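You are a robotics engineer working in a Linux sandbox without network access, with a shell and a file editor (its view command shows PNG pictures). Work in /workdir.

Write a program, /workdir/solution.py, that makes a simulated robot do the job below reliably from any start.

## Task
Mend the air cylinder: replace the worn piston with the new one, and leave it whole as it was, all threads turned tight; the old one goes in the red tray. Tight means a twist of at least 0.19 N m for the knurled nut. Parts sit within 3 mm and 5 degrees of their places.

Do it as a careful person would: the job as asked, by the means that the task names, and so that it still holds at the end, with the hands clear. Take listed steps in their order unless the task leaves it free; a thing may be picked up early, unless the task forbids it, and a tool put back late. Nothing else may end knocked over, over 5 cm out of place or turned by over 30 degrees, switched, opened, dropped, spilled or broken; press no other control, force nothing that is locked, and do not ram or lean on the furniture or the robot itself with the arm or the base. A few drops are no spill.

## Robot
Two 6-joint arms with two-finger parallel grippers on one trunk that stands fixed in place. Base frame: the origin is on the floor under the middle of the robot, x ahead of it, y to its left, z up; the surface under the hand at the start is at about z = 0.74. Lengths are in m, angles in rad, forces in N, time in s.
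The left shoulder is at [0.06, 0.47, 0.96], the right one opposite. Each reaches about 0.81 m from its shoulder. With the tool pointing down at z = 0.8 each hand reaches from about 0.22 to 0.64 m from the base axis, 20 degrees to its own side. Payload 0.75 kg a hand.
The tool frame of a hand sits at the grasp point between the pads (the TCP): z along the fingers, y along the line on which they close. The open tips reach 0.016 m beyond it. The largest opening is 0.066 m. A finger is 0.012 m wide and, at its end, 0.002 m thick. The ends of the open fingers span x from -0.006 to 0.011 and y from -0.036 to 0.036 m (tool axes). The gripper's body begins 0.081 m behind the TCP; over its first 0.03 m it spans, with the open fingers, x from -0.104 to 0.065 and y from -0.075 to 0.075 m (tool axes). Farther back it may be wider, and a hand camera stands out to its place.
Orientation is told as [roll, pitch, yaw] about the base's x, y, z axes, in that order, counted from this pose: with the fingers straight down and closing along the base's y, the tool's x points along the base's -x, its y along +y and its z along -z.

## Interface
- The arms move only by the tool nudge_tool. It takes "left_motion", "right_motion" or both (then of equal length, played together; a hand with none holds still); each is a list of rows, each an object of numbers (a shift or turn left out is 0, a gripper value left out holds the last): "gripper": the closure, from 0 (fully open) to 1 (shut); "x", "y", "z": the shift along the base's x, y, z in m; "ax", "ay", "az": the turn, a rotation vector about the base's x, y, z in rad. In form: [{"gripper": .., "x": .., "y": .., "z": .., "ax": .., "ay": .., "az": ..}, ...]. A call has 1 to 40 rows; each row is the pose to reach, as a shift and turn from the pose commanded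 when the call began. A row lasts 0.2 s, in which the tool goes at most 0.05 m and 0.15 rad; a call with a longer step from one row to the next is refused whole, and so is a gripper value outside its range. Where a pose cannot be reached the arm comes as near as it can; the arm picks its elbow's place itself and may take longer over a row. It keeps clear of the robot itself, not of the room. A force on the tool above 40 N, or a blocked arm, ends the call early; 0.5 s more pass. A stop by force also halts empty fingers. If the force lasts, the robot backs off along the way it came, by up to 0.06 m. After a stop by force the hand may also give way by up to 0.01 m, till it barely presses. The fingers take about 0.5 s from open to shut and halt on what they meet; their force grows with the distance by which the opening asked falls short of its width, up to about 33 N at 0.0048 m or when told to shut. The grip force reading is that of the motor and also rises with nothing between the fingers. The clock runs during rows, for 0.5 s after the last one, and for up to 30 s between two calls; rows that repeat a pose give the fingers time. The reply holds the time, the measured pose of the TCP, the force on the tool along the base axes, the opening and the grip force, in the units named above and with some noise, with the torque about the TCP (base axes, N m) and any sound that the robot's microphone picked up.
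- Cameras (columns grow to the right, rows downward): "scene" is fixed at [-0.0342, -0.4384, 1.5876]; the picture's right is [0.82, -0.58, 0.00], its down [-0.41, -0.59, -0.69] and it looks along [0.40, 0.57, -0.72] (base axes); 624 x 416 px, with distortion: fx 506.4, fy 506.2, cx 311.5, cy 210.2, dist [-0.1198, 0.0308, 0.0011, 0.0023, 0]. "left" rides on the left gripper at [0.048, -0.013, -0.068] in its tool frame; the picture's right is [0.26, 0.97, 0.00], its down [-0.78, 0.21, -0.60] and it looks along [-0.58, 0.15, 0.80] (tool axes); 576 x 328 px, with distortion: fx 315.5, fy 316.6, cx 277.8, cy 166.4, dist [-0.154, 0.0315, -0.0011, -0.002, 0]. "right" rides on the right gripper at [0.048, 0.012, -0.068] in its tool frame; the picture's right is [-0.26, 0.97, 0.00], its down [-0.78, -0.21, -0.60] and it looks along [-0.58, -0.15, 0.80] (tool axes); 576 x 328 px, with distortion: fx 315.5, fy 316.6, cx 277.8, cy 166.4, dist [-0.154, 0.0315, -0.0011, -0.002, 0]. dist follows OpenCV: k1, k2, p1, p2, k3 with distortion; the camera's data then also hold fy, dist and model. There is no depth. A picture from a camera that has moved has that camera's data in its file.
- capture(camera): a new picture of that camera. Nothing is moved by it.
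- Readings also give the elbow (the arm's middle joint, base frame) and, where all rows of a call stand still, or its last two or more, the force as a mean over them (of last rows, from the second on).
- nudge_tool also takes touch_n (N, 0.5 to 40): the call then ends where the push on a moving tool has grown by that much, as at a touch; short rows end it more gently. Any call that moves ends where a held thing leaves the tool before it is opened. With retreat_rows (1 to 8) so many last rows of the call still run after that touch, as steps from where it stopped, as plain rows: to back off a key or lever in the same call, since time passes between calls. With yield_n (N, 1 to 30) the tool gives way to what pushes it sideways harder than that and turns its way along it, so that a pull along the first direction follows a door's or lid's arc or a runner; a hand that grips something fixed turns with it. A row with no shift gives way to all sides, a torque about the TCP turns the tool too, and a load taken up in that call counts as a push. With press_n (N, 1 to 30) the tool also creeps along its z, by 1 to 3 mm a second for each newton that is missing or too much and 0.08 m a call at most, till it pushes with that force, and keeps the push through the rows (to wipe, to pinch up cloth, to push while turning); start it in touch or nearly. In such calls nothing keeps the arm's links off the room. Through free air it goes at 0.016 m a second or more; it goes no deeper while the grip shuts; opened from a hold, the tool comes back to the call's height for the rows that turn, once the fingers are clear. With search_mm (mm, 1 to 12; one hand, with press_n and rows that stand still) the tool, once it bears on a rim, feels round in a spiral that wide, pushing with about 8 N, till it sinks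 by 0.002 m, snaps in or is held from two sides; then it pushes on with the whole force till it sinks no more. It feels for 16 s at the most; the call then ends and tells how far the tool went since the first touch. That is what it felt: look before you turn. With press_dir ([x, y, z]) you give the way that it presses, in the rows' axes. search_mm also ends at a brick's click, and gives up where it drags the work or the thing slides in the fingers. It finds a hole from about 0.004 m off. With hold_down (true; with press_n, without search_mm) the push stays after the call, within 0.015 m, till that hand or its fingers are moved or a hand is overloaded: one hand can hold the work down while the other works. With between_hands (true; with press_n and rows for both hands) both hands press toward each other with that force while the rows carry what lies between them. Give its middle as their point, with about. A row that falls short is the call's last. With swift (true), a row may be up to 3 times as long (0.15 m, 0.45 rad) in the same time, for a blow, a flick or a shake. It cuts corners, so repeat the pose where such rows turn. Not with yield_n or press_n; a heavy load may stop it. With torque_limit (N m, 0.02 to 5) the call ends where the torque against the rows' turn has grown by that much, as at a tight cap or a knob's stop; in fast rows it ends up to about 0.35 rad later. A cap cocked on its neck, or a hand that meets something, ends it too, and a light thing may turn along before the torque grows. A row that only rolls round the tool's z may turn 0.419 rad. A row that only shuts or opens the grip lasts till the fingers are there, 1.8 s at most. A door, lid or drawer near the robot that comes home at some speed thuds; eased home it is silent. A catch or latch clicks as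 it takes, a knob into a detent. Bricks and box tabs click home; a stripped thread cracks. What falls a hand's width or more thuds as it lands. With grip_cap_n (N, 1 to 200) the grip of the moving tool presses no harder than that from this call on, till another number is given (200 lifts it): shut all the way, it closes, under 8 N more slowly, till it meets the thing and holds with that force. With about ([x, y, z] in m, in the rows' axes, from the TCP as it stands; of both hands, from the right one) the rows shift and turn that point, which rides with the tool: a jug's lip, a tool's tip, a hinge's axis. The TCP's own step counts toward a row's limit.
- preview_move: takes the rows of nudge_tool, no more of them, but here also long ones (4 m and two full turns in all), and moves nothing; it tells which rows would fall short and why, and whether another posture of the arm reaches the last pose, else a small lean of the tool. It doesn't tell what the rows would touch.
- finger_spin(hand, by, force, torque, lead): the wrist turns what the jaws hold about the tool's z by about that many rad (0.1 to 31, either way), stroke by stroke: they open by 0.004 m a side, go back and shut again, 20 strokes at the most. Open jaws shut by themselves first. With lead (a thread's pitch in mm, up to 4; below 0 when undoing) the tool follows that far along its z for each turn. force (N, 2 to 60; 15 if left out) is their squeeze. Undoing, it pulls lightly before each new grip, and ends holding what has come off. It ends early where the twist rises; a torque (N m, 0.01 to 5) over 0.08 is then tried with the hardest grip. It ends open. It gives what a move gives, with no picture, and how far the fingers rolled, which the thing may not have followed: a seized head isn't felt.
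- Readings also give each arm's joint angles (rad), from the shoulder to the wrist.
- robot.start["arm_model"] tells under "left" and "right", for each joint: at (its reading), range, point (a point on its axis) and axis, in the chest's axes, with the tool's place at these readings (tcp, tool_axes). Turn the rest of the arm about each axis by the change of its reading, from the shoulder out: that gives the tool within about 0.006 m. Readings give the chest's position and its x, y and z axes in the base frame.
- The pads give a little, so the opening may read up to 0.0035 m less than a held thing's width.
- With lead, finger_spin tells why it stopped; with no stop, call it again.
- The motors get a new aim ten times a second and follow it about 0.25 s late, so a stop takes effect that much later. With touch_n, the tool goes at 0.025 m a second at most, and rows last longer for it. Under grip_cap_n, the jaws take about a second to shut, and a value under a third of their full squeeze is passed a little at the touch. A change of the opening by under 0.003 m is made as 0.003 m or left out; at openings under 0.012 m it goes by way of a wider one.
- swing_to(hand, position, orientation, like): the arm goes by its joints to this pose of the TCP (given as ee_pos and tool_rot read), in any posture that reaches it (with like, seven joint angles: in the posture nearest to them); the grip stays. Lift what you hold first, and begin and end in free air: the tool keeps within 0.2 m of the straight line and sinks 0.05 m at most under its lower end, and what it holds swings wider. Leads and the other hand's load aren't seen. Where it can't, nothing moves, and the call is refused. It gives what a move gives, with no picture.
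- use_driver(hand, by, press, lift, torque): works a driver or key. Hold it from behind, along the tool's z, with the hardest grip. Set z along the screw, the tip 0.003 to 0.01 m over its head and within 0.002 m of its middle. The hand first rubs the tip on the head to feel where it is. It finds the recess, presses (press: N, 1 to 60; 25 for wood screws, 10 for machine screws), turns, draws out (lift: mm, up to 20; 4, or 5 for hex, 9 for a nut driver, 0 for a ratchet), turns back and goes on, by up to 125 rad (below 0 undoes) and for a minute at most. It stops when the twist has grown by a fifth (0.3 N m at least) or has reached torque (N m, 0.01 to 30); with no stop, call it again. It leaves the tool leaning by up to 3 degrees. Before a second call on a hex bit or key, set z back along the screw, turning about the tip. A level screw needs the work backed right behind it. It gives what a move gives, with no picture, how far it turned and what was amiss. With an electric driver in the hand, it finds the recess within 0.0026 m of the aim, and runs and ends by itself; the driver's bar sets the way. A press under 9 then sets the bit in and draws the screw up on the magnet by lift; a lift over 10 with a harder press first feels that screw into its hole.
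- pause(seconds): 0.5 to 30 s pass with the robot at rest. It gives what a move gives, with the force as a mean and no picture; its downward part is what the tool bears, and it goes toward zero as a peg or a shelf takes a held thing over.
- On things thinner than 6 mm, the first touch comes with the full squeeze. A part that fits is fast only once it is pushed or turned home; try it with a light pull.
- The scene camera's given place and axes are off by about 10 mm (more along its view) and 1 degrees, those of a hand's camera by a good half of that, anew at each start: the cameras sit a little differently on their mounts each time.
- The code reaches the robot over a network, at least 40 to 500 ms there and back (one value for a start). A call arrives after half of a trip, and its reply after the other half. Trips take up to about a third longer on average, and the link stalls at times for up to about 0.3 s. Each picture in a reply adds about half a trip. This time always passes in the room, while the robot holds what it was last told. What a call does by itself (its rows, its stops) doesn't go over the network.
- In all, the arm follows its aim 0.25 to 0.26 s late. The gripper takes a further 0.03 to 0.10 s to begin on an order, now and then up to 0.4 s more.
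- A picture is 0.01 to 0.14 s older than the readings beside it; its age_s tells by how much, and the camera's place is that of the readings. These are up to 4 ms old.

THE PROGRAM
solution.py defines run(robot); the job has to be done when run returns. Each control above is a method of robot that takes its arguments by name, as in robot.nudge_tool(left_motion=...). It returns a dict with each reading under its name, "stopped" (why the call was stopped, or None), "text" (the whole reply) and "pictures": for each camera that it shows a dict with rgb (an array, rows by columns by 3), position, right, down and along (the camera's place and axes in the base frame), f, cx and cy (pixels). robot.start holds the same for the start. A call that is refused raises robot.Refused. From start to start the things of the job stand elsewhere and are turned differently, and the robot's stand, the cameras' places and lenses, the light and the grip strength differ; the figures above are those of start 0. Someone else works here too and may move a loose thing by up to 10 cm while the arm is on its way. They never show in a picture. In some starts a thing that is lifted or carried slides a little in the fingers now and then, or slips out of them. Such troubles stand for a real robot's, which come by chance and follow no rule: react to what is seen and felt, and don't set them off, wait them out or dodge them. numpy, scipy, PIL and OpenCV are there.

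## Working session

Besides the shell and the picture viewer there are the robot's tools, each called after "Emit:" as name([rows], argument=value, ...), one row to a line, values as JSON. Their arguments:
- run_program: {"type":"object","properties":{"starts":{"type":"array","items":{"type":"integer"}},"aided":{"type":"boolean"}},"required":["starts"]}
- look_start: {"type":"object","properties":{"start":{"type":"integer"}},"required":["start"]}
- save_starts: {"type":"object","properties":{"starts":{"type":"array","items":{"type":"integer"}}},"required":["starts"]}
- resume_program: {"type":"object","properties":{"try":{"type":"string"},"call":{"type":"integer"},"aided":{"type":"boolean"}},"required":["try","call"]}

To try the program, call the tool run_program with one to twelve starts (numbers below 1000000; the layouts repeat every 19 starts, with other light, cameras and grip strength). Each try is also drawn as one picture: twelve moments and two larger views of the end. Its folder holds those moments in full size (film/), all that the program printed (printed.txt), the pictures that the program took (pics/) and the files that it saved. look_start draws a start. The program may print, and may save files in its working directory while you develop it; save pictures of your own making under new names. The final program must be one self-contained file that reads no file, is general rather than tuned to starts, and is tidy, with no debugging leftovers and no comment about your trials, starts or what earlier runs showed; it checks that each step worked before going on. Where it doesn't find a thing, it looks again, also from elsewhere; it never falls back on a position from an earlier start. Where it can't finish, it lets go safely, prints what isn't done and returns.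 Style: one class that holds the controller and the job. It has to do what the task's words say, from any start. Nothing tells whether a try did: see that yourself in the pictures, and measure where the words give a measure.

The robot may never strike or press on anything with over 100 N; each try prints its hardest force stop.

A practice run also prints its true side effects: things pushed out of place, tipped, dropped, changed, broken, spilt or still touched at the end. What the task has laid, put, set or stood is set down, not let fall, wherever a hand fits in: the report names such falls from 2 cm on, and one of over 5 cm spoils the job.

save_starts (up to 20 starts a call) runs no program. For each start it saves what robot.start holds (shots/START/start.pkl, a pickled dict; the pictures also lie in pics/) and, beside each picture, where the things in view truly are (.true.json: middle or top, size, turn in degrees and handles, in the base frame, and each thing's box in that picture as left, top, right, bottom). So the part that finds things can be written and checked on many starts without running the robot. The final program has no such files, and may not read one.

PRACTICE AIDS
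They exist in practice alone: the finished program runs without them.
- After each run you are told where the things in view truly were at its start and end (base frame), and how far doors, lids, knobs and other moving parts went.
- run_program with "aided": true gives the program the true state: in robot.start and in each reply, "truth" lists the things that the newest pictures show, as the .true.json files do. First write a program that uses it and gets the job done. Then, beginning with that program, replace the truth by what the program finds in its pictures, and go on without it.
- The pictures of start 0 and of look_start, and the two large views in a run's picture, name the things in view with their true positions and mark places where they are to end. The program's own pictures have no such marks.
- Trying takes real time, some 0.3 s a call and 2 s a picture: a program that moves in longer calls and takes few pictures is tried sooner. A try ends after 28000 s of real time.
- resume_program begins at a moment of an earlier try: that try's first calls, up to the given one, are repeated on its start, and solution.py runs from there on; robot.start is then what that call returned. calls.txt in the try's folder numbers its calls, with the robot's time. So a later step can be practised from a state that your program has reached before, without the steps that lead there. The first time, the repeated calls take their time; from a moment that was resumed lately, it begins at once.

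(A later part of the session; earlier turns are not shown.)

```bash
cd /workdir; grep -H " grip " runs/03[0-5]_*/dev.log | wc -l; grep -H " grip " runs/03[0-5]_*/dev.log | awk '{for(i=1;i<=NF;i++) if($i=="contact") {if($(i-1)>7) print}}' | sed 's/runs\///; s/\/dev.log://; s/ \+/ /g; s/ F \[.*//' | cut -c1-170
```

```text
2055
030_start0 #98 grip nut 0.66 39 13 contact [-0. -0. 6.5] axis [-0.019 -0.008] at [-37.7 -38.5 48.6] err [ 0.2 -0.6 1.1] tilt 1.2/0
030_start0 #149 grip nut 0.64 39 13 contact [ 0.4 -0.1 6.6] axis [-0.029 -0.006] at [-38.7 36.6 46.3] err [ 0.2 -0.5 0.8] tilt 1.3/0
030_start0 #202 grip nut 0.73 45 13 contact [-0.4 -0. 5.2] axis [-0.016 -0.006] at [ 39.3 -37.3 51.8] err [0.2 0.6 1.3] tilt 1.1/0
030_start0 #209 grip nut 0.68 41 13 contact [-0.4 0. 5.3] axis [-0.007 -0.015] at [ 94.6 -115.7 -62.3] err [ 0.6 -0.8 2.2] tilt 0.9/1
030_start0 #374 grip nut 0.68 42 13 contact [ 3.6 -0.1 5.8] axis [-0.027 0. ] at [ -36.2 -143.3 -68. ] err [ 2. -1.2 1.5] tilt 1.2/1
030_start0 #378 grip nut 0.64 39 13 contact [ 3.5 -0. 6.1] axis [0.013 0.003] at [-37.9 -38.4 31.7] err [-0.1 -0.7 0.2] tilt 2.3/2
030_start0 #422 grip nut 0.73 44 13 contact [3. 0.1 4.9] axis [-0.025 0.006] at [36.7 37.9 31.6] err [-0.2 -0. 0.1] tilt 0.8/1
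030_start0 #475 grip nut 0.73 45 13 contact [1.1 0. 6.1] axis [ 0.018 -0. ] at [-36.2 36.3 30.6] err [-0.3 -1. 0.1] tilt 1.8/1
030_start0 #517 grip nut 0.62 38 13 contact [ 3.2 -0.1 5.6] axis [ 0.018 -0.007] at [ 95.9 -115.5 -68.7] err [1.9 0.3 0.8] tilt 1.2/0
030_start0 #521 grip nut 0.67 41 13 contact [ 3.1 -0.1 5.7] axis [-0.013 -0.009] at [ 38.8 -37. 33.7] err [0.9 0.2 0.2] tilt 1.7/1
030_start1 #98 grip nut 0.65 40 13 contact [ 0.2 -0.2 7.4] axis [-0.017 -0.012] at [-37.4 -37.8 50. ] err [0.4 0.2 0.5] tilt 1.1/0
030_start1 #123 grip nut 0.59 44 13 contact [ 4.4 -0.3 13.9] axis [ 0.687 -0.005] at [ 15.7 -105.2 -51.3] err [ 0.7 1.7 -0.8] tilt 179.2/180
030_start1 #347 grip nut 0.70 42 13 contact [ 2.3 -0.1 6.6] axis [ 0.81 -0.004] at [ 100.9 -101. -56.5] err [ 0.6 1.5 -0.5] tilt 89.4/90
030_start1 #354 grip nut 0.62 38 13 contact [ 2.6 -0. 6.4] axis [ 0.842 -0.005] at [ 86.3 -124.9 -60.2] err [ 1.8 0.8 -1.4] tilt 22.1/19
030_start1 #398 grip nut 0.70 42 13 contact [ 0. -0.1 6.6] axis [ 0.02 -0.036] at [37.6 39.2 42.4] err [-0.1 0.8 0.9] tilt 5.7/4
030_start1 #445 grip nut 0.67 41 13 contact [ 0.2 -0.1 5.4] axis [ 0.011 -0.008] at [-38.4 37.3 46.4] err [-0.3 -0.5 0.9] tilt 1.2/1
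030_start1 #452 grip nut 0.71 41 13 contact [-0.1 -0.1 8.8] axis [-0.065 -0.014] at [ 33.6 -152. -66.6] err [ 1.2 0.2 -1.1] tilt 4.6/4
030_start1 #496 grip nut 0.62 37 13 contact [-0.6 0. 5.5] axis [-0.029 0.004] at [ 37.5 -38.4 47.6] err [ 0.3 -0.5 0.1] tilt 1.4/0
030_start1 #503 grip nut 0.64 39 13 contact [-0.7 -0. 5.8] axis [-0.015 0.006] at [ -84.2 -118.4 -63.4] err [ 1.7 -0.3 -0.9] tilt 0.8/2
030_start1 #615 grip new piston 0.75 60 13 contact [ 5.8 -0.1 1.7] axis [-0.491 0.007] at [-83.2 130.6 -68.8] err [-0.6 -0. 0.7] tilt 0.7/0
030_start1 #621 grip new piston 0.81 66 13 contact [ 3.3 -0.1 0.5] axis [-0.52 0.003] at [-0. 0.2 -0.2] err [1.4 0.1 1.3] tilt 1.6/0
030_start1 #662 grip nut 0.74 45 13 contact [ 2.3 -0. 4.9] axis [-0.004 -0.006] at [ 88.3 -124.5 -70. ] err [ 1.3 0.5 -0.5] tilt 0.5/0
030_start1 #666 grip nut 0.72 44 13 contact [ 2.3 -0. 4.9] axis [-0.003 -0.009] at [-37.8 -37.6 31.4] err [ 0.3 -0.6 -0.1] tilt 0.3/1
030_start1 #706 grip nut 0.66 41 13 contact [ 3.9 -0. 6.7] axis [-0.117 0. ] at [ -25.4 -139.6 -70.3] err [ 1.6 0.4 -0.8] tilt 0.4/2
030_start1 #710 grip nut 0.74 45 13 contact [4. 0. 6.3] axis [-0.114 -0.006] at [38.2 37.9 36.8] err [0.1 0.7 0.3] tilt 1.5/2
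030_start1 #732 grip nut 0.73 43 13 contact [-7.5 -0.1 3.6] axis [-0.076 -0.017] at [37.5 36.7 57.1] err [-0.2 0.7 0.4] tilt 13.4/13
030_start1 #760 grip nut 0.65 39 13 contact [-0.5 -0.1 6. ] axis [ 0.048 -0.019] at [38.3 38.1 48.7] err [-0.3 0.7 0.2] tilt 4.6/6
030_start1 #765 grip nut 0.65 39 13 contact [-0.5 -0. 6.3] axis [ 0.059 -0.017] at [36.2 37.6 28.5] err [ 0.2 0.7 -0.2] tilt 9.2/8
030_start1 #767 grip nut 0.70 42 13 contact [-0.5 -0.1 6.4] axis [ 0.056 -0.01 ] at [34.8 36.4 30.6] err [-0.2 0.7 0. ] tilt 8.5/8
030_start1 #785 grip nut 0.64 39 13 contact [ 1.9 -0. 5.6] axis [-0.08 0.001] at [ 96.1 -120.8 -71.3] err [ 0.9 1.1 -0.8] tilt 1.3/1
030_start1 #789 grip nut 0.64 39 13 contact [ 1.9 -0. 5.4] axis [-0.135 -0.003] at [36.6 38.4 33.4] err [-0.3 1.5 0.9] tilt 0.8/1
030_start1 #837 grip nut 0.66 40 13 contact [ 2.8 -0.1 5.3] axis [-0.006 -0.007] at [ 37.2 -149.6 -71.3] err [ 2.2 0.4 -0.8] tilt 0.5/0
030_start1 #841 grip nut 0.70 42 13 contact [ 2.8 -0.1 5.3] axis [-0.014 -0.007] at [-40.1 37.3 31.8] err [-0. -0.7 0.3] tilt 0.6/0
030_start1 #882 grip nut 0.72 44 13 contact [ 1.8 -0.1 5.5] axis [-0.006 -0.007] at [ -86.3 -120.9 -68.8] err [ 1.6 0.1 -0.3] tilt 0.6/0
030_start1 #887 grip nut 0.62 38 13 contact [ 1.8 -0.2 5.5] axis [ 0. -0.013] at [ 37.8 -38.2 30.9] err [ 0.8 -0.3 0.4] tilt 0.4/0
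030_start10 #98 grip nut 0.72 43 13 contact [ 0. -0. 8.1] axis [ 0.023 -0.005] at [-39.8 -39.6 50.5] err [-0.6 -0.4 1. ] tilt 1.5/0
030_start10 #105 grip nut 0.75 44 13 contact [-0.2 -0. 8.3] axis [-0.005 -0.007] at [ -28. -139.3 -61.7] err [-0.8 -0.4 0.8] tilt 1.6/1
030_start10 #146 grip nut 0.69 42 13 contact [ 0.3 -0.2 5.7] axis [-0.001 -0.011] at [38.6 37.4 54.4] err [ 0.6 -0.5 0.9] tilt 0.7/0
030_start10 #363 grip nut 0.67 41 13 contact [ 4.1 -0.1 5.8] axis [-0.003 -0.001] at [ -27.7 -139.6 -68.7] err [-0.7 -0.6 0.8] tilt 0.2/0
030_start10 #411 grip nut 0.70 43 13 contact [ 3.4 -0.1 6. ] axis [-0.041 0.005] at [38.4 37.9 31.6] err [ 0.4 -1.1 1.1] tilt 0.4/2
030_start12 #94 grip nut 0.64 38 13 contact [-0. -0.1 7. ] axis [-0.001 -0.018] at [-38.3 -38.8 49.5] err [ 0.7 -0.7 1. ] tilt 1.0/1
030_start12 #101 grip nut 0.75 44 13 contact [-0.1 -0.1 7.2] axis [-0.013 -0.02 ] at [ -21.4 -143.4 -61.9] err [ 0.7 -0.5 1.6] tilt 1.4/0
030_start12 #146 grip nut 0.58 36 13 contact [ 0.5 -0. 4.3] axis [-0.083 -0.013] at [40.2 38.9 57.3] err [0.9 0.1 1.6] tilt 10.8/8
030_start12 #153 grip nut 0.64 38 13 contact [ 0. -0. 5.4] axis [ 0. -0.011] at [ -80.1 -112.1 -63.4] err [ 0.3 -2.3 1.1] tilt 4.8/2
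030_start12 #197 grip nut 0.69 43 13 contact [ 0.2 -0. 6.5] axis [-0.023 -0.013] at [-38.1 39. 51.3] err [-0.3 -0.1 0.8] tilt 1.7/1
030_start12 #246 grip nut 0.66 40 13 contact [ 0.3 -0. 6.4] axis [ 0.007 -0.007] at [ 38. -38.4 52.4] err [ 0. -0.3 0.9] tilt 0.7/0
030_start12 #342 grip new piston 0.74 101 13 contact [ 5.4 -0.2 2.6] axis [-0.109 0.004] at [-0.5 -1.4 32.4] err [ 1. 0.8 -1.1] tilt 0.5/1
030_start12 #344 grip new piston 0.75 103 13 contact [ 5.6 -0.2 2.5] axis [-0.109 0.004] at [ 0.4 0.5 -4.5] err [ 1.5 1.4 -1. ] tilt 0.1/0
030_start12 #385 grip nut 0.67 41 13 contact [ 2.6 -0. 5.2] axis [-0. -0.002] at [ -20.9 -142. -67.3] err [ 0.1 -1. 1.2] tilt 0.2/1
030_start12 #475 grip nut 0.76 47 13 contact [2.5 0. 4.7] axis [0.012 0.003] at [ 39.7 -141.7 -69.3] err [ 1.6 -0.6 1.1] tilt 0.9/0
030_start12 #479 grip nut 0.74 46 13 contact [2.6 0.1 4.6] axis [-0.008 0.006] at [-38.1 36.6 32.5] err [-1. -0.2 -0. ] tilt 1.3/1
030_start12 #519 grip nut 0.65 40 13 contact [ 1.5 -0. 5.1] axis [0.021 0.007] at [ 88.7 -121.3 -69.7] err [1.6 0.8 0.8] tilt 1.3/0
030_start12 #523 grip nut 0.74 46 13 contact [1.7 0. 4.7] axis [-0.02 0.001] at [ 38.1 -38.2 30.9] err [0.4 0. 0.4] tilt 2.5/2
030_start16 #93 grip nut 0.71 41 13 contact [-0.6 -0. 8.7] axis [-0.004 -0.003] at [-36.9 -37.4 47.1] err [-1. -0.4 0.6] tilt 0.5/0
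030_start16 #143 grip nut 0.67 41 13 contact [-0.5 -0.1 7.6] axis [ 0.004 -0.008] at [ 38.1 -37.4 57.4] err [-1. -0.4 -0.1] tilt 0.5/1
030_start16 #202 grip nut 0.73 44 13 contact [-0.1 -0.1 3.9] axis [-0.055 -0.014] at [36.8 39. 49.4] err [ 0.4 -0.2 0.8] tilt 5.8/5
030_start16 #209 grip nut 0.69 42 13 contact [-0.2 -0.1 4.1] axis [-0.04 -0.015] at [-25.8 256.6 -63.3] err [-1. 0.5 0.2] tilt 1.2/2
030_start16 #261 grip nut 0.72 42 13 contact [-0.6 -0.1 7.2] axis [ 0.01 -0.007] at [-65.4 297. -62.2] err [-1.5 0.9 0.3] tilt 0.5/0
030_start16 #278 grip head 0.66 99 13 contact [3.8 0. 9.5] axis [-0.519 -0.003] at [-1.1 -0.2 88.4] err [-0.1 -0.2 0.4] tilt 0.8/0
030_start16 #283 grip head 0.74 109 13 contact [3.8 0.1 9.1] axis [-0.508 -0.006] at [ -95.8 -220.7 -45.1] err [-2.8 1.3 1.9] tilt 1.0/1
030_start16 #378 grip head 0.70 107 13 contact [5.6 0.1 8.8] axis [-0.506 -0.013] at [ -94.9 -223.1 -51.9] err [-2.9 -0.1 2.1] tilt 0.9/0
030_start16 #422 grip head 0.70 96 13 contact [1.9 0. 9.2] axis [-0.621 0.007] at [-1.2 0.7 95.3] err [-0.2 0.7 1.3] tilt 0.3/1
030_start16 #445 grip nut 0.70 43 13 contact [3.8 0. 5.8] axis [-0.021 0.002] at [ -27.2 -143.9 -69.9] err [-2. -0.8 -0.4] tilt 1.1/0
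030_start16 #449 grip nut 0.69 42 13 contact [ 3.8 -0. 5.7] axis [-0.028 0.012] at [-37.1 -37.5 31.9] err [-0.1 -0.4 0.4] tilt 0.7/1
030_start16 #592 grip nut 0.72 44 13 contact [3.2 0. 6.7] axis [-0.023 0.005] at [ 33.6 -141.5 -69.4] err [-2.3 -0.4 0.1] tilt 0.6/0
030_start16 #596 grip nut 0.77 47 13 contact [3.1 0.1 6.9] axis [-0.014 0.016] at [ 36.3 -36.6 31.9] err [-0.7 -0.6 -0.6] tilt 0.6/1
030_start18 #98 grip nut 0.72 44 13 contact [-0.6 -0.2 6.3] axis [-0.048 -0.005] at [-37.8 -37.8 52.5] err [-0.2 0. 2. ] tilt 2.9/0
030_start18 #149 grip nut 0.69 41 13 contact [0.2 0.1 5.8] axis [-0.104 -0.021] at [40.1 39. 51.7] err [1.7 0. 3. ] tilt 11.6/9
030_start18 #278 grip nut 0.70 43 13 contact [-0.2 0.1 5.3] axis [-0.062 -0.003] at [ 38.1 -38.7 51. ] err [0.7 0.1 1.5] tilt 3.1/1
030_start18 #438 grip nut 0.70 42 13 contact [3.7 0.1 5.6] axis [-0.028 0.003] at [ 67.6 -141.2 -68.8] err [-1.2 -1. 0.7] tilt 1.9/0
030_start18 #482 grip nut 0.73 44 13 contact [ 1.9 -0. 5.3] axis [-0.037 -0.005] at [ 31.9 -200.6 -69.8] err [-1.4 -0.8 -0.3] tilt 2.2/0
030_start18 #530 grip nut 0.70 43 13 contact [3.4 0. 6.3] axis [0.016 0.005] at [ -89.9 -119. -68.1] err [-1. 0.1 0.4] tilt 1.0/0
030_start18 #559 grip nut 0.62 46 13 contact [ 5.5 -0. 15.1] axis [0.806 0.013] at [-63.8 -82.9 -52.6] err [-0.3 0.6 -0.9] tilt 169.0/180
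030_start18 #566 grip nut 0.67 49 13 contact [ 4.4 0. 13.9] axis [0.703 0.013] at [ -58.4 -135. -49.5] err [-0.5 0.2 0.1] tilt 99.9/101
030_start18 #578 grip nut 0.73 43 13 contact [2.3 0. 6. ] axis [ 0.727 -0.01 ] at [ -59.1 -134.8 -55.3] err [-1.3 0.4 0.8] tilt 89.3/90
030_start18 #596 grip nut 0.75 46 13 contact [ 1.4 -0.1 4.5] axis [-0.004 -0.012] at [ -68.6 -152.2 -68.4] err [-1.5 -0.3 0.1] tilt 0.8/0
030_start4 #96 grip nut 0.73 44 13 contact [ 0.9 -0.1 6.4] axis [ 0.01 -0.003] at [-39.2 -37.1 53.6] err [-1.2 0.9 1.1] tilt 0.3/1
030_start4 #250 grip nut 0.67 42 13 contact [-0.4 -0. 7.1] axis [-0.129 -0.028] at [ 38.1 -37.7 49.9] err [-0. -0.4 1. ] tilt 18.4/16
030_start4 #417 grip nut 0.60 36 13 contact [ 4.7 -0.1 4.7] axis [-0.032 0.004] at [-131.3 53. -67.3] err [0.4 3. 1.2] tilt 2.0/0
030_start4 #431 grip nut 0.59 35 13 contact [ 3.6 -0.4 3.9] axis [-0.024 0.011] at [-131.2 54.9 -67.2] err [0.6 2.8 3.3] tilt 1.6/1
030_start6 #94 grip nut 0.66 41 13 contact [0. 0. 6.] axis [-0.031 -0.003] at [-38. -39.4 50.5] err [ 0.8 -0.5 1. ] tilt 1.7/0
030_start6 #144 grip nut 0.64 37 13 contact [-0.7 0.1 8. ] axis [ 0.011 -0.004] at [ 38.6 -37.6 54.4] err [1.6 0.4 0.9] tilt 0.0/0
030_start6 #151 grip nut 0.72 42 13 contact [-0.8 0.1 8.1] axis [ 0.012 -0. ] at [ -64.4 -123.5 -61. ] err [ 1.6 -1.6 0.5] tilt 0.3/1
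030_start6 #199 grip nut 0.74 43 13 contact [-1.3 -0. 9.5] axis [-0.026 -0.02 ] at [38.1 37.3 55.7] err [-0.3 0.1 1.1] tilt 5.8/6
030_start6 #250 grip nut 0.67 40 13 contact [-0.1 0.1 7. ] axis [0.015 0.005] at [-37.9 36.3 48.6] err [-0.8 -0.8 0.1] tilt 1.1/0
030_start6 #257 grip nut 0.71 41 13 contact [ 0.1 -0.1 6.7] axis [-0.001 0.016] at [-53.6 265.2 -62.4] err [-4.4 -0.8 0.1] tilt 1.3/1
030_start6 #328 grip new piston 0.73 60 13 contact [5.1 0.2 2.4] axis [-0.525 0.004] at [-2.7 1.7 35.8] err [-0.4 -0.1 2.3] tilt 0.3/1
030_start6 #330 grip new piston 0.78 62 13 contact [6.4 0.2 4.2] axis [-0.508 0.002] at [ 2. -0.2 -4. ] err [ 0.1 -1.2 0.5] tilt 1.2/1
030_start6 #382 grip head 0.74 113 13 contact [2.4 0. 8.7] axis [-0.488 -0.008] at [-0.6 0.8 93. ] err [-0.6 -1.2 1. ] tilt 0.9/1
030_start6 #391 grip head 0.54 70 13 contact [3.5 0.8 5.7] axis [-0.563 -0.005] at [-0.9 -1.8 38.2] err [-1.9 -1.8 2.2] tilt 0.5/1
030_start6 #397 grip head 0.59 78 13 contact [3.6 0.3 5.6] axis [-0.57 -0.007] at [-0.2 -0.7 34.9] err [-0.2 -0.6 1.9] tilt 0.7/2
030_start6 #413 grip nut 0.72 44 13 contact [2.6 0.1 5.6] axis [-0. 0.002] at [ -16. -143.4 -69.8] err [ 2.1 -1.4 0.7] tilt 0.3/0
030_start7 #107 grip nut 0.71 45 13 contact [ 0.4 -0.1 3.5] axis [-0.017 0.01 ] at [-22.7 147.2 -61.9] err [-7.8 -0.7 0.6] tilt 1.2/2
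030_start7 #147 grip nut 0.69 41 13 contact [ 0.4 -0. 7. ] axis [-0.028 0.001] at [37.5 38.8 47.2] err [-2.6 1.9 -0.3] tilt 1.2/0
030_start7 #153 grip nut 0.73 43 13 contact [ 0.6 -0.2 6.6] axis [-0.029 -0.001] at [ 28. 126.8 -62.1] err [-7. 1.8 1.4] tilt 0.2/1
030_start7 #201 grip nut 0.73 44 13 contact [-0.4 -0. 7.7] axis [-0.039 0.008] at [-93.9 107.9 -61.3] err [-5.9 -4.3 1.2] tilt 0.8/2
030_start7 #244 grip nut 0.70 42 13 contact [-1. -0.2 9.2] axis [ 0.039 -0.035] at [ 39.9 -36.5 47.9] err [ 2. 1.6 -1.7] tilt 8.4/8
030_start7 #268 grip head 0.75 158 13 contact [ 3.5 -0. 9.4] axis [-0.364 0.002] at [-0.3 -0.1 87.6] err [-0.3 -0.1 0.6] tilt 0.5/0
030_start7 #273 grip head 0.71 149 13 contact [ 3.4 -0. 9.4] axis [-0.364 0.002] at [-42.3 296.7 -45.5] err [-16.3 -2.3 1.5] tilt 0.2/0
030_start7 #316 grip new piston 0.84 120 13 contact [5.3 0.1 5.1] axis [-0.251 0.001] at [ 1.4 0.5 29.7] err [ 0.3 -0.6 0.1] tilt 2.6/3
030_start7 #336 grip head 0.71 150 13 contact [4.2 0. 9. ] axis [-0.358 0.006] at [-39.5 295.1 -51.8] err [-15.5 -1.8 1.2] tilt 0.5/0
030_start7 #359 grip nut 0.67 40 13 contact [ 2.9 -0.1 6.2] axis [ 0.03 -0.001] at [-22.7 146.6 -69.6] err [-7. -0.4 -0.1] tilt 1.5/0
030_start7 #363 grip nut 0.73 45 13 contact [3. 0. 6.] axis [ 0.009 -0.003] at [-36.5 -40.5 30.7] err [ 1.6 -0.7 0.2] tilt 1.3/1
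030_start7 #405 grip nut 0.69 41 13 contact [ 1.7 -0.1 7. ] axis [-0.027 0.001] at [ 27.3 127.8 -69.8] err [-6.6 2.1 0.7] tilt 1.5/0
030_start7 #451 grip nut 0.72 43 13 contact [1.9 0. 6.3] axis [-0.037 0.009] at [-93.2 106.1 -69.3] err [-6.4 -4.7 1.2] tilt 2.1/0
030_start7 #499 grip nut 0.62 37 13 contact [ 3.1 -0.1 8. ] axis [-0.165 -0.004] at [ 7.3 -140.9 -67.7] err [ 7.3 -1. -0.2] tilt 0.6/0
030_start7 #503 grip nut 0.65 39 13 contact [ 3. -0.1 8.4] axis [-0.139 -0.006] at [ 40.7 -35.9 32.7] err [2.4 1.8 4.1] tilt 2.8/1
030_start8 #95 grip nut 0.66 39 13 contact [-1.2 -0.1 7.4] axis [-0.005 -0.009] at [-38.4 -37.9 49.2] err [-0.4 0.1 0.7] tilt 0.6/0
030_start8 #152 grip nut 0.68 40 13 contact [-0.4 0.1 10. ] axis [-0.079 -0.015] at [40.3 39.2 58.2] err [1.1 0.4 2.6] tilt 9.7/8
030_start8 #159 grip nut 0.75 44 13 contact [-0.5 -0. 10.5] axis [-0.036 -0.013] at [ -76.3 -125. -62.2] err [-1.7 0.8 0.3] tilt 2.6/2
030_start8 #203 grip nut 0.71 44 13 contact [-0.5 -0. 5.9] axis [ 0.005 -0.009] at [-38.3 38.5 48.3] err [-0.2 0.6 0.8] tilt 0.7/0
030_start8 #250 grip nut 0.66 40 13 contact [-1.1 -0. 7.3] axis [-0.013 -0.008] at [ 37.2 -38.8 47.9] err [-0.9 -0.8 0.4] tilt 0.9/0
030_start8 #346 grip new piston 0.80 101 13 contact [3.8 0.1 5.7] axis [0.01 0. ] at [-91.7 230.1 -71.2] err [ 0.8 -1.2 -2.7] tilt 0.8/0
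< truncated lines 115-675 >
... 0.67 38 13 contact [1. 0. 6.3] axis [-0.07 -0.015] at [ 38.5 104.3 24. ] err [2.5 0.2 2. ] tilt 19.6/17
035_start141 #160 grip nut 0.63 36 13 contact [0.5 0. 7.2] axis [ 0.017 -0.01 ] at [ -83.1 -120.8 -63.7] err [-1.8 0.9 0.8] tilt 5.1/2
035_start141 #200 grip nut 0.70 40 13 contact [0.1 0.1 6. ] axis [-0.027 -0.01 ] at [-38.6 105.4 27.7] err [0.8 0.7 1.2] tilt 6.5/5
035_start141 #247 grip nut 0.63 36 13 contact [0.9 0.1 6.5] axis [-0.004 -0.002] at [ 37.4 -106.3 32.8] err [-0.6 -0.3 0.3] tilt 0.1/0
035_start141 #364 grip new piston 0.73 91 13 contact [ 5.8 -0.1 5.1] axis [-0.06 0.006] at [-113. 29. -70.9] err [ 1. 1.9 -2.4] tilt 1.4/0
035_start141 #368 grip new piston 0.67 84 13 contact [ 5.2 -0.3 4.5] axis [-0.069 0.003] at [ 0. 0.4 35.5] err [ 1.3 0.4 -2. ] tilt 0.2/1
035_start141 #370 grip new piston 0.71 90 13 contact [ 4. -0.6 3.9] axis [-0.087 -0. ] at [0.3 0.5 0.1] err [ 2.1 0.9 -1.4] tilt 0.8/0
035_start141 #409 grip nut 0.71 41 13 contact [3.2 0. 6. ] axis [0.003 0.001] at [ -25.4 -141.1 -69.3] err [-2.4 -0.1 0.2] tilt 0.1/0
035_start141 #413 grip nut 0.74 43 13 contact [3.4 0.1 5.9] axis [0.021 0.006] at [ -39. -105.3 34.4] err [-1.1 -0.3 0.9] tilt 1.1/0
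035_start141 #461 grip nut 0.75 43 13 contact [2.2 0.1 5.7] axis [-0.064 0.006] at [ 39.4 104. 17.4] err [ 0.2 0.5 -0.3] tilt 13.1/13
035_start141 #559 grip nut 0.74 40 13 contact [ 4.9 -0. 9.5] axis [0.006 0.011] at [ 38.2 -38.2 21.3] err [-0.1 -0.4 -0.2] tilt 1.8/1
035_start142 #206 grip nut 0.74 45 13 contact [-0.1 0.1 5.3] axis [ 0.008 -0.001] at [ 32.9 -147.3 -59.6] err [-2.4 -1.5 0.9] tilt 2.4/2
035_start142 #255 grip nut 0.72 42 13 contact [0.4 0. 7.4] axis [-0.015 0.003] at [ 83.6 -129.8 -65. ] err [-1.6 -1.9 1.5] tilt 1.2/2
035_start142 #313 grip worn piston 0.75 86 13 contact [3.2 0.1 7.9] axis [-0.004 -0. ] at [-88.5 130.4 -66.9] err [ 2.3 1.6 -0.4] tilt 0.3/0
035_start142 #345 grip new piston 0.72 82 13 contact [3. 0.4 3.2] axis [-0.005 0.004] at [-108.6 34.2 -59.3] err [ 0.9 2. -0.8] tilt 0.5/1
035_start142 #411 grip nut 0.72 44 13 contact [ 2.1 -0. 5.8] axis [-0.01 -0.004] at [ -39.4 -104.9 33.3] err [-1.4 0.1 0.8] tilt 0.4/0
035_start143 #100 grip nut 0.63 37 13 contact [-1.4 -0. 7.6] axis [-0.034 0.007] at [ -39.5 -106.1 33.6] err [ 0.2 -0.3 1.1] tilt 2.5/0
035_start143 #147 grip nut 0.67 40 13 contact [1.1 0. 5.9] axis [ 0.019 -0.002] at [ 37. 106.6 30.8] err [-0.6 1. 1.3] tilt 5.7/7
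035_start143 #197 grip nut 0.73 43 13 contact [-0.3 0. 7.3] axis [0.019 0.003] at [-37.6 105.6 33.6] err [-0.5 -0.3 1.1] tilt 1.1/0
035_start143 #244 grip nut 0.72 43 13 contact [-0.7 0.1 6.9] axis [ 0.015 -0.003] at [ 39.8 -106. 33.3] err [0.9 0. 0.8] tilt 0.7/0
035_start143 #466 grip nut 0.75 46 13 contact [ 2.9 -0. 7.3] axis [0.015 0.014] at [ 37.6 105.7 28.7] err [-0.3 -0.2 0.1] tilt 8.7/8
035_start143 #555 grip nut 0.75 53 13 contact [ 3.7 -0. 8. ] axis [-0.593 -0.005] at [-67. 261.6 -72. ] err [-1.9 -0.3 0.5] tilt 1.1/1
035_start143 #559 grip nut 0.61 42 13 contact [ 9.7 -0.1 16.5] axis [-0.554 0.001] at [ 38.9 -105.5 22.8] err [-0.4 0.3 1.3] tilt 2.6/5
035_start143 #561 grip nut 0.64 44 13 contact [ 9.9 -0.1 15.9] axis [-0.558 0.016] at [ 36.3 -39.2 20.1] err [-0.7 0. 1.6] tilt 1.1/5
035_start144 #98 grip nut 0.68 41 13 contact [-0.7 -0.1 7. ] axis [-0.002 -0.01 ] at [ -37.4 -105.8 33.8] err [-0.4 0.2 0.3] tilt 0.3/0
035_start144 #145 grip nut 0.70 42 13 contact [ 0.3 -0.1 5.8] axis [-0.001 -0.014] at [ 38.6 105.6 34.4] err [-0.3 -0.2 0.9] tilt 8.3/8
035_start144 #193 grip nut 0.74 45 13 contact [ 0.3 -0.1 7.1] axis [-0.003 -0.014] at [-37.4 105.1 32.1] err [-1.5 0.2 0.6] tilt 0.9/0
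035_start144 #241 grip nut 0.63 39 13 contact [0.3 0. 4.3] axis [-0.035 -0.01 ] at [ 39.2 -106.7 33.1] err [0.9 0.3 0.6] tilt 2.0/0
035_start144 #248 grip nut 0.68 42 13 contact [0.1 0.1 4.9] axis [ 0.004 -0.009] at [ 100.7 -107.6 -65.2] err [0.4 0.5 0.3] tilt 2.2/2
035_start144 #333 grip new piston 0.79 92 13 contact [ 4.9 -0. 1.4] axis [-0.244 -0. ] at [-79.2 140.6 -67.7] err [-0.4 0.6 -0.2] tilt 0.2/0
035_start144 #337 grip new piston 0.75 89 13 contact [ 5.5 -0. 3.2] axis [-0.226 0.001] at [ 3.1 1.7 31.4] err [ 0.2 0. -2.1] tilt 1.0/0
035_start144 #474 grip nut 0.70 43 13 contact [2.6 0. 4.7] axis [-0.02 0.006] at [ 47.8 -137.7 -70.2] err [-0. -0.5 0.3] tilt 1.5/0
035_start144 #478 grip nut 0.64 39 13 contact [ 2.4 -0. 4.9] axis [-0.016 0.007] at [-38.6 105.7 28.7] err [-0.6 0.7 0.2] tilt 0.1/1
035_start144 #480 grip nut 0.66 40 13 contact [ 2.5 -0. 4.9] axis [-0.017 0.006] at [-37.7 38.2 17.6] err [-0.7 0.3 0.1] tilt 0.3/1
035_start144 #528 grip nut 0.73 48 13 contact [ 3.2 -0. 5.8] axis [-0.362 -0.004] at [ 26.6 -111. -66.7] err [-0.2 -1.9 0.8] tilt 1.4/1
035_start144 #534 grip nut 0.74 49 13 contact [ 3.1 -0. 6.4] axis [-0.334 -0.006] at [ 51.3 -135.3 -63.4] err [-0.9 -0.5 1.1] tilt 1.7/1
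035_start144 #549 grip nut 0.69 42 13 contact [2.8 0.1 6.4] axis [ 0.016 -0.001] at [ 38.2 -106.3 33.5] err [ 0.2 -0.3 -0. ] tilt 0.4/1
035_start144 #551 grip nut 0.74 45 13 contact [2.9 0.1 6.3] axis [ 0.013 -0.003] at [ 37.3 -38.4 21.9] err [-0.6 -0.4 0.4] tilt 0.3/1
035_start145 #96 grip nut 0.71 44 13 contact [-1.2 -0.1 7.1] axis [-0.006 -0.004] at [ -38.6 -105.3 32.5] err [ 0.3 -0.3 1. ] tilt 0.6/0
035_start145 #185 grip nut 0.63 38 13 contact [ 0.7 -0. 10.1] axis [ 0.025 -0.001] at [ 21. 197.6 -71.5] err [-1.2 0.7 -5. ] tilt 1.7/180
035_start145 #191 grip nut 0.64 38 13 contact [ 0.7 -0.1 9.7] axis [-0.047 -0.001] at [ 22. 290. -61.] err [-3.5 0.6 -4.5] tilt 4.0/179
035_start145 #206 grip nut 0.63 47 13 contact [ 3.3 0. 15. ] axis [0.659 0.006] at [ 26. 288. -49.6] err [-1.8 -0.1 -0.1] tilt 178.5/180
035_start145 #228 grip nut 0.75 44 13 contact [ 3.9 -0.1 6.5] axis [-0.017 -0.001] at [ 50.9 319.1 -66.4] err [-3.2 0.2 0.1] tilt 0.9/2
035_start145 #320 grip nut 0.73 44 13 contact [-2. -0.1 8.6] axis [-0.014 -0.002] at [ 37.2 -105.8 31.6] err [0.1 0.1 1.1] tilt 0.8/1
035_start145 #457 grip new piston 0.74 99 13 contact [ 5.9 -0.2 3.1] axis [-0.08 0.001] at [ 0.5 -0.1 34.4] err [ 0.7 1.6 -4.1] tilt 2.0/1
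035_start145 #549 grip nut 0.71 50 13 contact [ 0.6 -0.1 8. ] axis [-0.549 -0.008] at [ 54.1 318.9 -69.5] err [-2.9 -0.1 -1. ] tilt 0.4/0
035_start145 #555 grip nut 0.73 51 13 contact [ 0.5 -0. 8.3] axis [-0.549 -0.006] at [37.9 38.3 19.8] err [0.9 0.3 1.3] tilt 0.2/1
035_start145 #614 grip nut 0.73 45 13 contact [0.3 0. 5.7] axis [-0.013 -0.013] at [ 38. 105.1 33. ] err [0.3 0.4 0.1] tilt 16.7/16
035_start145 #621 grip nut 0.71 44 13 contact [ 0.2 -0. 6. ] axis [-0.017 -0.006] at [38.1 37.8 19.2] err [-0.3 -0.5 0.7] tilt 2.9/5
035_start145 #674 grip nut 0.69 42 13 contact [ 2.3 -0. 5.2] axis [-0.014 -0.003] at [ 33.2 -148.4 -69.3] err [ 0.3 -0.4 1.2] tilt 0.5/0
035_start145 #678 grip nut 0.73 45 13 contact [ 2.3 -0.1 5.1] axis [-0.019 -0.006] at [ 31.1 -150.5 -64.6] err [ 0.2 -0.5 0.9] tilt 0.5/1
035_start145 #691 grip nut 0.71 44 13 contact [ 3.1 -0. 5.5] axis [-0.023 -0.007] at [-38.6 105.1 22.3] err [ 0.2 -0.1 -0.2] tilt 2.2/4
035_start145 #693 grip nut 0.74 45 13 contact [ 3.1 -0. 5.5] axis [-0.037 -0.007] at [-37.9 37.1 19.8] err [ 0.2 -0.8 0.3] tilt 1.0/1
035_start145 #739 grip nut 0.73 45 13 contact [ 4. -0.1 6.8] axis [-0.013 -0.007] at [ 39.7 -38.1 22. ] err [-0.4 -0.2 0.5] tilt 0.9/2
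035_start147 #99 grip nut 0.68 42 13 contact [-0.7 -0.1 7.1] axis [-0.04 -0.003] at [ -38. -105.9 32.5] err [ 1.7 -1. 1. ] tilt 1.8/1
035_start147 #146 grip nut 0.73 45 13 contact [-0.9 -0.2 7.4] axis [ 0.012 -0.011] at [ 37.3 106.9 35.5] err [-1.4 1.2 0.9] tilt 6.8/7
035_start147 #153 grip nut 0.75 44 13 contact [-1.3 -0.1 8.3] axis [-0.053 -0.008] at [ -85.6 -117.2 -63.2] err [ 1.9 -2.1 0.3] tilt 3.7/3
035_start147 #193 grip nut 0.70 43 13 contact [-0.4 -0. 6.1] axis [ 0.006 -0.004] at [-38.9 105.2 34.9] err [-1.9 -0.7 1.4] tilt 0.7/1
035_start147 #240 grip nut 0.59 34 13 contact [-0.7 0.1 5.7] axis [-0.053 -0.002] at [ 41.2 -104.3 31.9] err [2.8 0.5 1.4] tilt 3.2/0
035_start147 #258 grip nut 0.71 44 13 contact [2.1 0.1 4.8] axis [-0.014 0.004] at [ 98.9 -115.2 -70.7] err [2. 1.7 0.8] tilt 0.9/0
035_start147 #262 grip nut 0.68 42 13 contact [2.1 0.1 4.7] axis [-0.018 0.005] at [ 94.9 -117.8 -66.6] err [3. 2.2 0.9] tilt 0.5/1
035_start147 #324 grip new piston 0.81 98 13 contact [5.5 0.1 2.6] axis [-0.003 -0.003] at [-94.9 207.1 -68.3] err [-4. -2. 1.2] tilt 0.1/0
035_start147 #389 grip nut 0.60 37 13 contact [ 3.2 -0. 5.3] axis [-0.024 0.003] at [ -13.4 -144.5 -68.1] err [ 1.9 -0.5 1.3] tilt 1.5/0
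035_start147 #393 grip nut 0.73 45 13 contact [ 3.2 -0.1 5.3] axis [-0.021 -0.001] at [ -37.4 -107.6 33.2] err [ 1.6 -1.6 0.7] tilt 0.2/1
035_start147 #395 grip nut 0.76 47 13 contact [ 3.2 -0. 5.3] axis [-0.015 -0.01 ] at [-38.1 -40. 20.7] err [-0. -1.1 1.2] tilt 0.7/1
035_start147 #436 grip nut 0.69 42 13 contact [2.6 0. 5.9] axis [-0.003 -0.005] at [ -83.2 -116.4 -69. ] err [ 1.7 -2.5 0.5] tilt 0.5/0
035_start147 #441 grip nut 0.73 43 13 contact [3. 0.1 8. ] axis [-0.023 -0.003] at [ 37.1 104.7 23.6] err [-2.5 1.1 0. ] tilt 5.9/8
035_start147 #443 grip nut 0.80 47 13 contact [2.8 0.1 8.3] axis [ 0. -0.002] at [37.2 38.5 19.1] err [-0.9 0.4 0.6] tilt 1.2/1
035_start147 #485 grip nut 0.72 44 13 contact [2. 0. 6.1] axis [-0.015 0.001] at [ 48.4 -145. -68.6] err [2.5 1. 0.9] tilt 0.7/0
035_start147 #538 grip nut 0.67 41 13 contact [3.3 0. 5.9] axis [-0.03 0.002] at [ 122.6 -213. -69.6] err [4.8 2.1 0.9] tilt 1.8/0
035_start147 #542 grip nut 0.71 44 13 contact [3.4 0.1 5.8] axis [-0.03 0.003] at [ 95. -206.8 -65. ] err [4. 2.2 0.5] tilt 0.2/2
035_start147 #551 grip nut 0.70 43 13 contact [2.8 0. 6.3] axis [-0.024 -0. ] at [ 96.3 -206.6 -70.2] err [4.5 1.5 0.3] tilt 1.5/0
035_start147 #557 grip nut 0.70 43 13 contact [2.8 0. 6.3] axis [-0.027 -0. ] at [ 39.5 -37.3 20.1] err [0.5 0.7 0.6] tilt 0.1/2
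035_start148 #101 grip nut 0.69 42 13 contact [-0.6 -0.1 8. ] axis [ 0.009 -0.013] at [ -37.8 -106. 34.4] err [0.3 0.1 0.9] tilt 0.8/0
035_start148 #151 grip nut 0.64 39 13 contact [0.6 0. 6.4] axis [ 0.007 -0.011] at [ 36.9 106.6 33. ] err [0. 1.6 1.4] tilt 9.1/10
035_start148 #158 grip nut 0.72 44 13 contact [ 0.4 -0. 6.8] axis [ 0.004 -0.014] at [ -82.3 -116.3 -62.5] err [-0.3 -0.4 1. ] tilt 0.9/0
035_start148 #202 grip nut 0.74 45 13 contact [ 0.2 -0.1 6.2] axis [-0.001 -0.007] at [-38.1 106.5 36.5] err [-0.2 0.6 1. ] tilt 0.4/0
035_start148 #249 grip nut 0.65 39 13 contact [-0.9 -0.1 5.8] axis [-0.017 -0.007] at [ 39.3 -105. 31.4] err [0.2 0. 0.9] tilt 1.1/0
035_start148 #288 grip worn piston 0.59 55 13 contact [ 2.1 -0.4 -1.9] axis [-0.572 -0.008] at [-4.4 -3.6 35.2] err [-0.2 -0.9 34.7] tilt 1.3/2
035_start148 #292 grip worn piston 0.51 36 13 contact [ 4.4 -0.4 2.3] axis [-0.644 -0.012] at [ 82.7 165.3 -40.8] err [-0.9 0.9 31.5] tilt 4.6/1
035_start148 #296 grip worn piston 0.54 42 13 contact [ 6.3 -0. 0.4] axis [-0.609 -0. ] at [ 87.3 170.7 -60.8] err [-0.3 0.8 30.7] tilt 2.3/1
035_start148 #300 grip worn piston 0.48 44 13 contact [ 5.2 0.1 -5.3] axis [-0.55 0.006] at [ 99.2 184. -47.9] err [ 1.9 4.4 35.1] tilt 7.1/4
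035_start148 #308 grip worn piston 0.55 54 13 contact [ 4.6 0.7 -7.1] axis [-0.523 0.023] at [ 41.9 212.9 -23.7] err [-0.7 2.2 38.6] tilt 5.5/1
035_start148 #443 grip worn piston 0.33 15 13 contact [ 4.4 0. 12.7] axis [-0.486 0.195] at [ 47.6 208.4 -52. ] err [-4.9 -4.5 1.8] tilt 22.3/16
035_start148 #466 grip worn piston 0.66 88 13 contact [2.2 0. 5.8] axis [-0.004 -0.001] at [-67.9 280.6 -68.7] err [-1.8 0.6 0.8] tilt 0.1/0
035_start148 #470 grip worn piston 0.68 91 13 contact [2.2 0.1 5.9] axis [-0.005 -0.001] at [-64.5 281.9 -63.4] err [-1.5 0.9 0.1] tilt 0.0/0
035_start148 #564 grip nut 0.69 42 13 contact [4.1 0. 6.2] axis [-0.016 -0.001] at [ -37.7 -105.1 33.8] err [ 0.3 -0.1 0.3] tilt 0.3/1
035_start148 #566 grip nut 0.71 44 13 contact [4.2 0.1 6.2] axis [-0.02 -0.002] at [-37.8 -39.9 20.5] err [-0.7 0.1 1. ] tilt 0.5/0
035_start148 #607 grip nut 0.74 45 13 contact [ 1.6 -0. 6.1] axis [ 0.007 -0.001] at [ -82.5 -117.6 -68.5] err [-0.5 -0.6 0. ] tilt 0.2/0
035_start148 #612 grip nut 0.69 42 13 contact [ 0.7 -0.2 7.2] axis [ 0.04 -0.002] at [ 38.6 106.3 31. ] err [ 1.4 2. -0.7] tilt 12.2/10
035_start148 #614 grip nut 0.72 43 13 contact [1.7 0.1 6. ] axis [ 0.014 -0.007] at [37. 37. 20.6] err [0.2 0.1 0.1] tilt 1.6/2
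035_start148 #656 grip nut 0.72 44 13 contact [ 3.3 -0.1 5.9] axis [-0.017 -0.005] at [ 67.5 -136.9 -68.5] err [0.6 0.1 0. ] tilt 1.0/0
035_start148 #660 grip nut 0.72 44 13 contact [ 3.3 -0.1 5.9] axis [-0.002 -0.009] at [-38.7 106.6 32.1] err [-0.8 0.5 0.6] tilt 1.1/1
035_start148 #702 grip nut 0.74 45 13 contact [ 2.8 -0. 4.8] axis [-0.02 0. ] at [ 97.7 -187.7 -70.3] err [ 0.9 -0.7 0.2] tilt 1.3/0
035_start148 #706 grip nut 0.72 43 13 contact [2.8 0. 4.9] axis [0.03 0.004] at [ 38.4 -104.6 32.9] err [0. 0.2 0.3] tilt 3.0/1
035_start148 #708 grip nut 0.74 45 13 contact [ 2.8 -0. 4.8] axis [-0.012 -0. ] at [ 37.6 -38.2 20.4] err [-0.1 -1. 0.9] tilt 2.5/1
035_start149 #101 grip nut 0.77 47 13 contact [0.1 0.1 6.3] axis [-0. -0.003] at [ -41.1 -103.9 30.7] err [-6.1 2.1 1.2] tilt 0.4/1
035_start149 #108 grip nut 0.75 45 13 contact [-0.1 0.1 6.5] axis [-0.017 -0.003] at [ -20.3 -141.4 -63.1] err [-9.2 0.6 0.4] tilt 1.0/0
035_start149 #156 grip nut 0.69 42 13 contact [ 0.7 -0. 5. ] axis [ 0.013 -0.007] at [ 33.4 -108. 31.6] err [-6.6 -2. 0.1] tilt 0.7/0
035_start149 #163 grip nut 0.72 44 13 contact [0.7 0. 5. ] axis [-0.01 -0.01] at [ -71.2 -119.8 -63.9] err [-7.4 4. 0.6] tilt 1.6/1
035_start149 #207 grip nut 0.64 34 13 contact [-0.6 0. 5.8] axis [ 0.052 -0.01 ] at [ 40.3 104.6 32.3] err [ 5.4 -1.5 0.8] tilt 1.1/0
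035_start149 #256 grip nut 0.66 37 13 contact [-0.5 -0.1 4.9] axis [ 0.001 -0.007] at [-36.7 109.9 32.8] err [6.3 2.9 1.3] tilt 0.4/0
035_start149 #263 grip nut 0.73 41 13 contact [-0.6 0.1 5.2] axis [-0.008 -0.004] at [ 28.8 309.6 -63.5] err [16.9 -0.4 0. ] tilt 0.6/0
035_start149 #280 grip head 0.74 119 13 contact [3.2 0. 9.1] axis [-0.505 -0.008] at [ 0.1 -0.1 87.2] err [ 0.1 -0.1 1.2] tilt 0.4/0
035_start149 #328 grip new piston 0.71 59 13 contact [-0.7 1. 6.3] axis [-0.56 -0. ] at [-69. 181.6 -68.8] err [13.4 1.4 0.6] tilt 3.0/0
035_start149 #332 grip new piston 0.68 54 13 contact [-2.5 1.8 12.4] axis [-0.563 -0.003] at [ 3.4 -4. 28.4] err [ 6.2 -6.1 -3.1] tilt 0.2/3
035_start149 #334 grip new piston 0.70 57 13 contact [-1.4 1.3 7. ] axis [-0.565 0.005] at [-3.6 0.6 2.9] err [ 3.8 -3.9 0.4] tilt 0.7/4
035_start149 #384 grip nut 0.74 43 13 contact [3.1 0.1 7.4] axis [-0.029 0.005] at [ -42. -103.9 32.7] err [-7. 1.2 1.2] tilt 0.5/1
035_start149 #386 grip nut 0.66 40 13 contact [2.8 0. 7.8] axis [-0.029 0.006] at [-39.5 -36.3 21.7] err [-2.5 1.7 0.2] tilt 0.1/2
035_start149 #485 grip nut 0.75 43 13 contact [2.7 0.2 5.6] axis [ 0.006 -0.012] at [ 33.2 307.1 -69.6] err [19.1 -0.9 -0.1] tilt 0.9/0
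035_start149 #536 grip nut 0.72 44 13 contact [1.6 0.1 7.3] axis [ 0.004 -0.001] at [ -70.8 -121.9 -68.7] err [-7.8 4.1 -0.2] tilt 0.1/0
```

```bash
cd /workdir; cat > dev/gripcases.py <<'E'
import re,glob,pickle
cases=[]
for f in sorted(glob.glob('/workdir/runs/03[0-9]_*/dev.log')):
    for l in open(f):
        m=re.match(r'\s+#(\d+) grip (.*?) ([01]\.\d\d) (\d+) (\d+) contact.*err \[(.*?)\] tilt ([\d.]+)/(\d+)',l)
        if m:
            e=[float(x) for x in m[6].split()]
            cases.append((f.split('/')[-2],int(m[1]),m[2],float(m[3]),int(m[4]),int(m[5]),e,float(m[7]),int(m[8])))
if __name__=='__main__':
    print(len(cases))
    for c in cases:
        if abs(c[6][2])>5.5 or abs(c[7]-c[8])>7: print(*c)
E
python3 dev/gripcases.py | cut -c1-120
```

```text
2055
030_start14 285 worn piston 0.9 95 7 [-0.2, 3.3, 7.0] 0.0 1
030_start18 559 nut 0.62 46 13 [-0.3, 0.6, -0.9] 169.0 180
032_start4 119 nut 0.65 39 13 [-1.8, 0.8, -4.7] 1.0 180
032_start4 126 nut 0.75 44 13 [-2.1, 1.2, -4.9] 0.1 178
033_start107 353 new piston 0.54 71 13 [0.8, 0.4, 18.3] 0.4 1
033_start107 357 new piston 0.55 63 13 [-2.6, -0.2, 5.7] 1.2 1
035_start116 579 nut 0.65 34 13 [-2.9, -3.1, -0.2] 74.8 90
035_start138 318 new piston 0.7 84 13 [6.5, 23.0, 12.2] 39.6 0
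035_start145 185 nut 0.63 38 13 [-1.2, 0.7, -5.0] 1.7 180
035_start145 191 nut 0.64 38 13 [-3.5, 0.6, -4.5] 4.0 179
035_start148 288 worn piston 0.59 55 13 [-0.2, -0.9, 34.7] 1.3 2
035_start148 292 worn piston 0.51 36 13 [-0.9, 0.9, 31.5] 4.6 1
035_start148 296 worn piston 0.54 42 13 [-0.3, 0.8, 30.7] 2.3 1
035_start148 300 worn piston 0.48 44 13 [1.9, 4.4, 35.1] 7.1 4
035_start148 308 worn piston 0.55 54 13 [-0.7, 2.2, 38.6] 5.5 1
```

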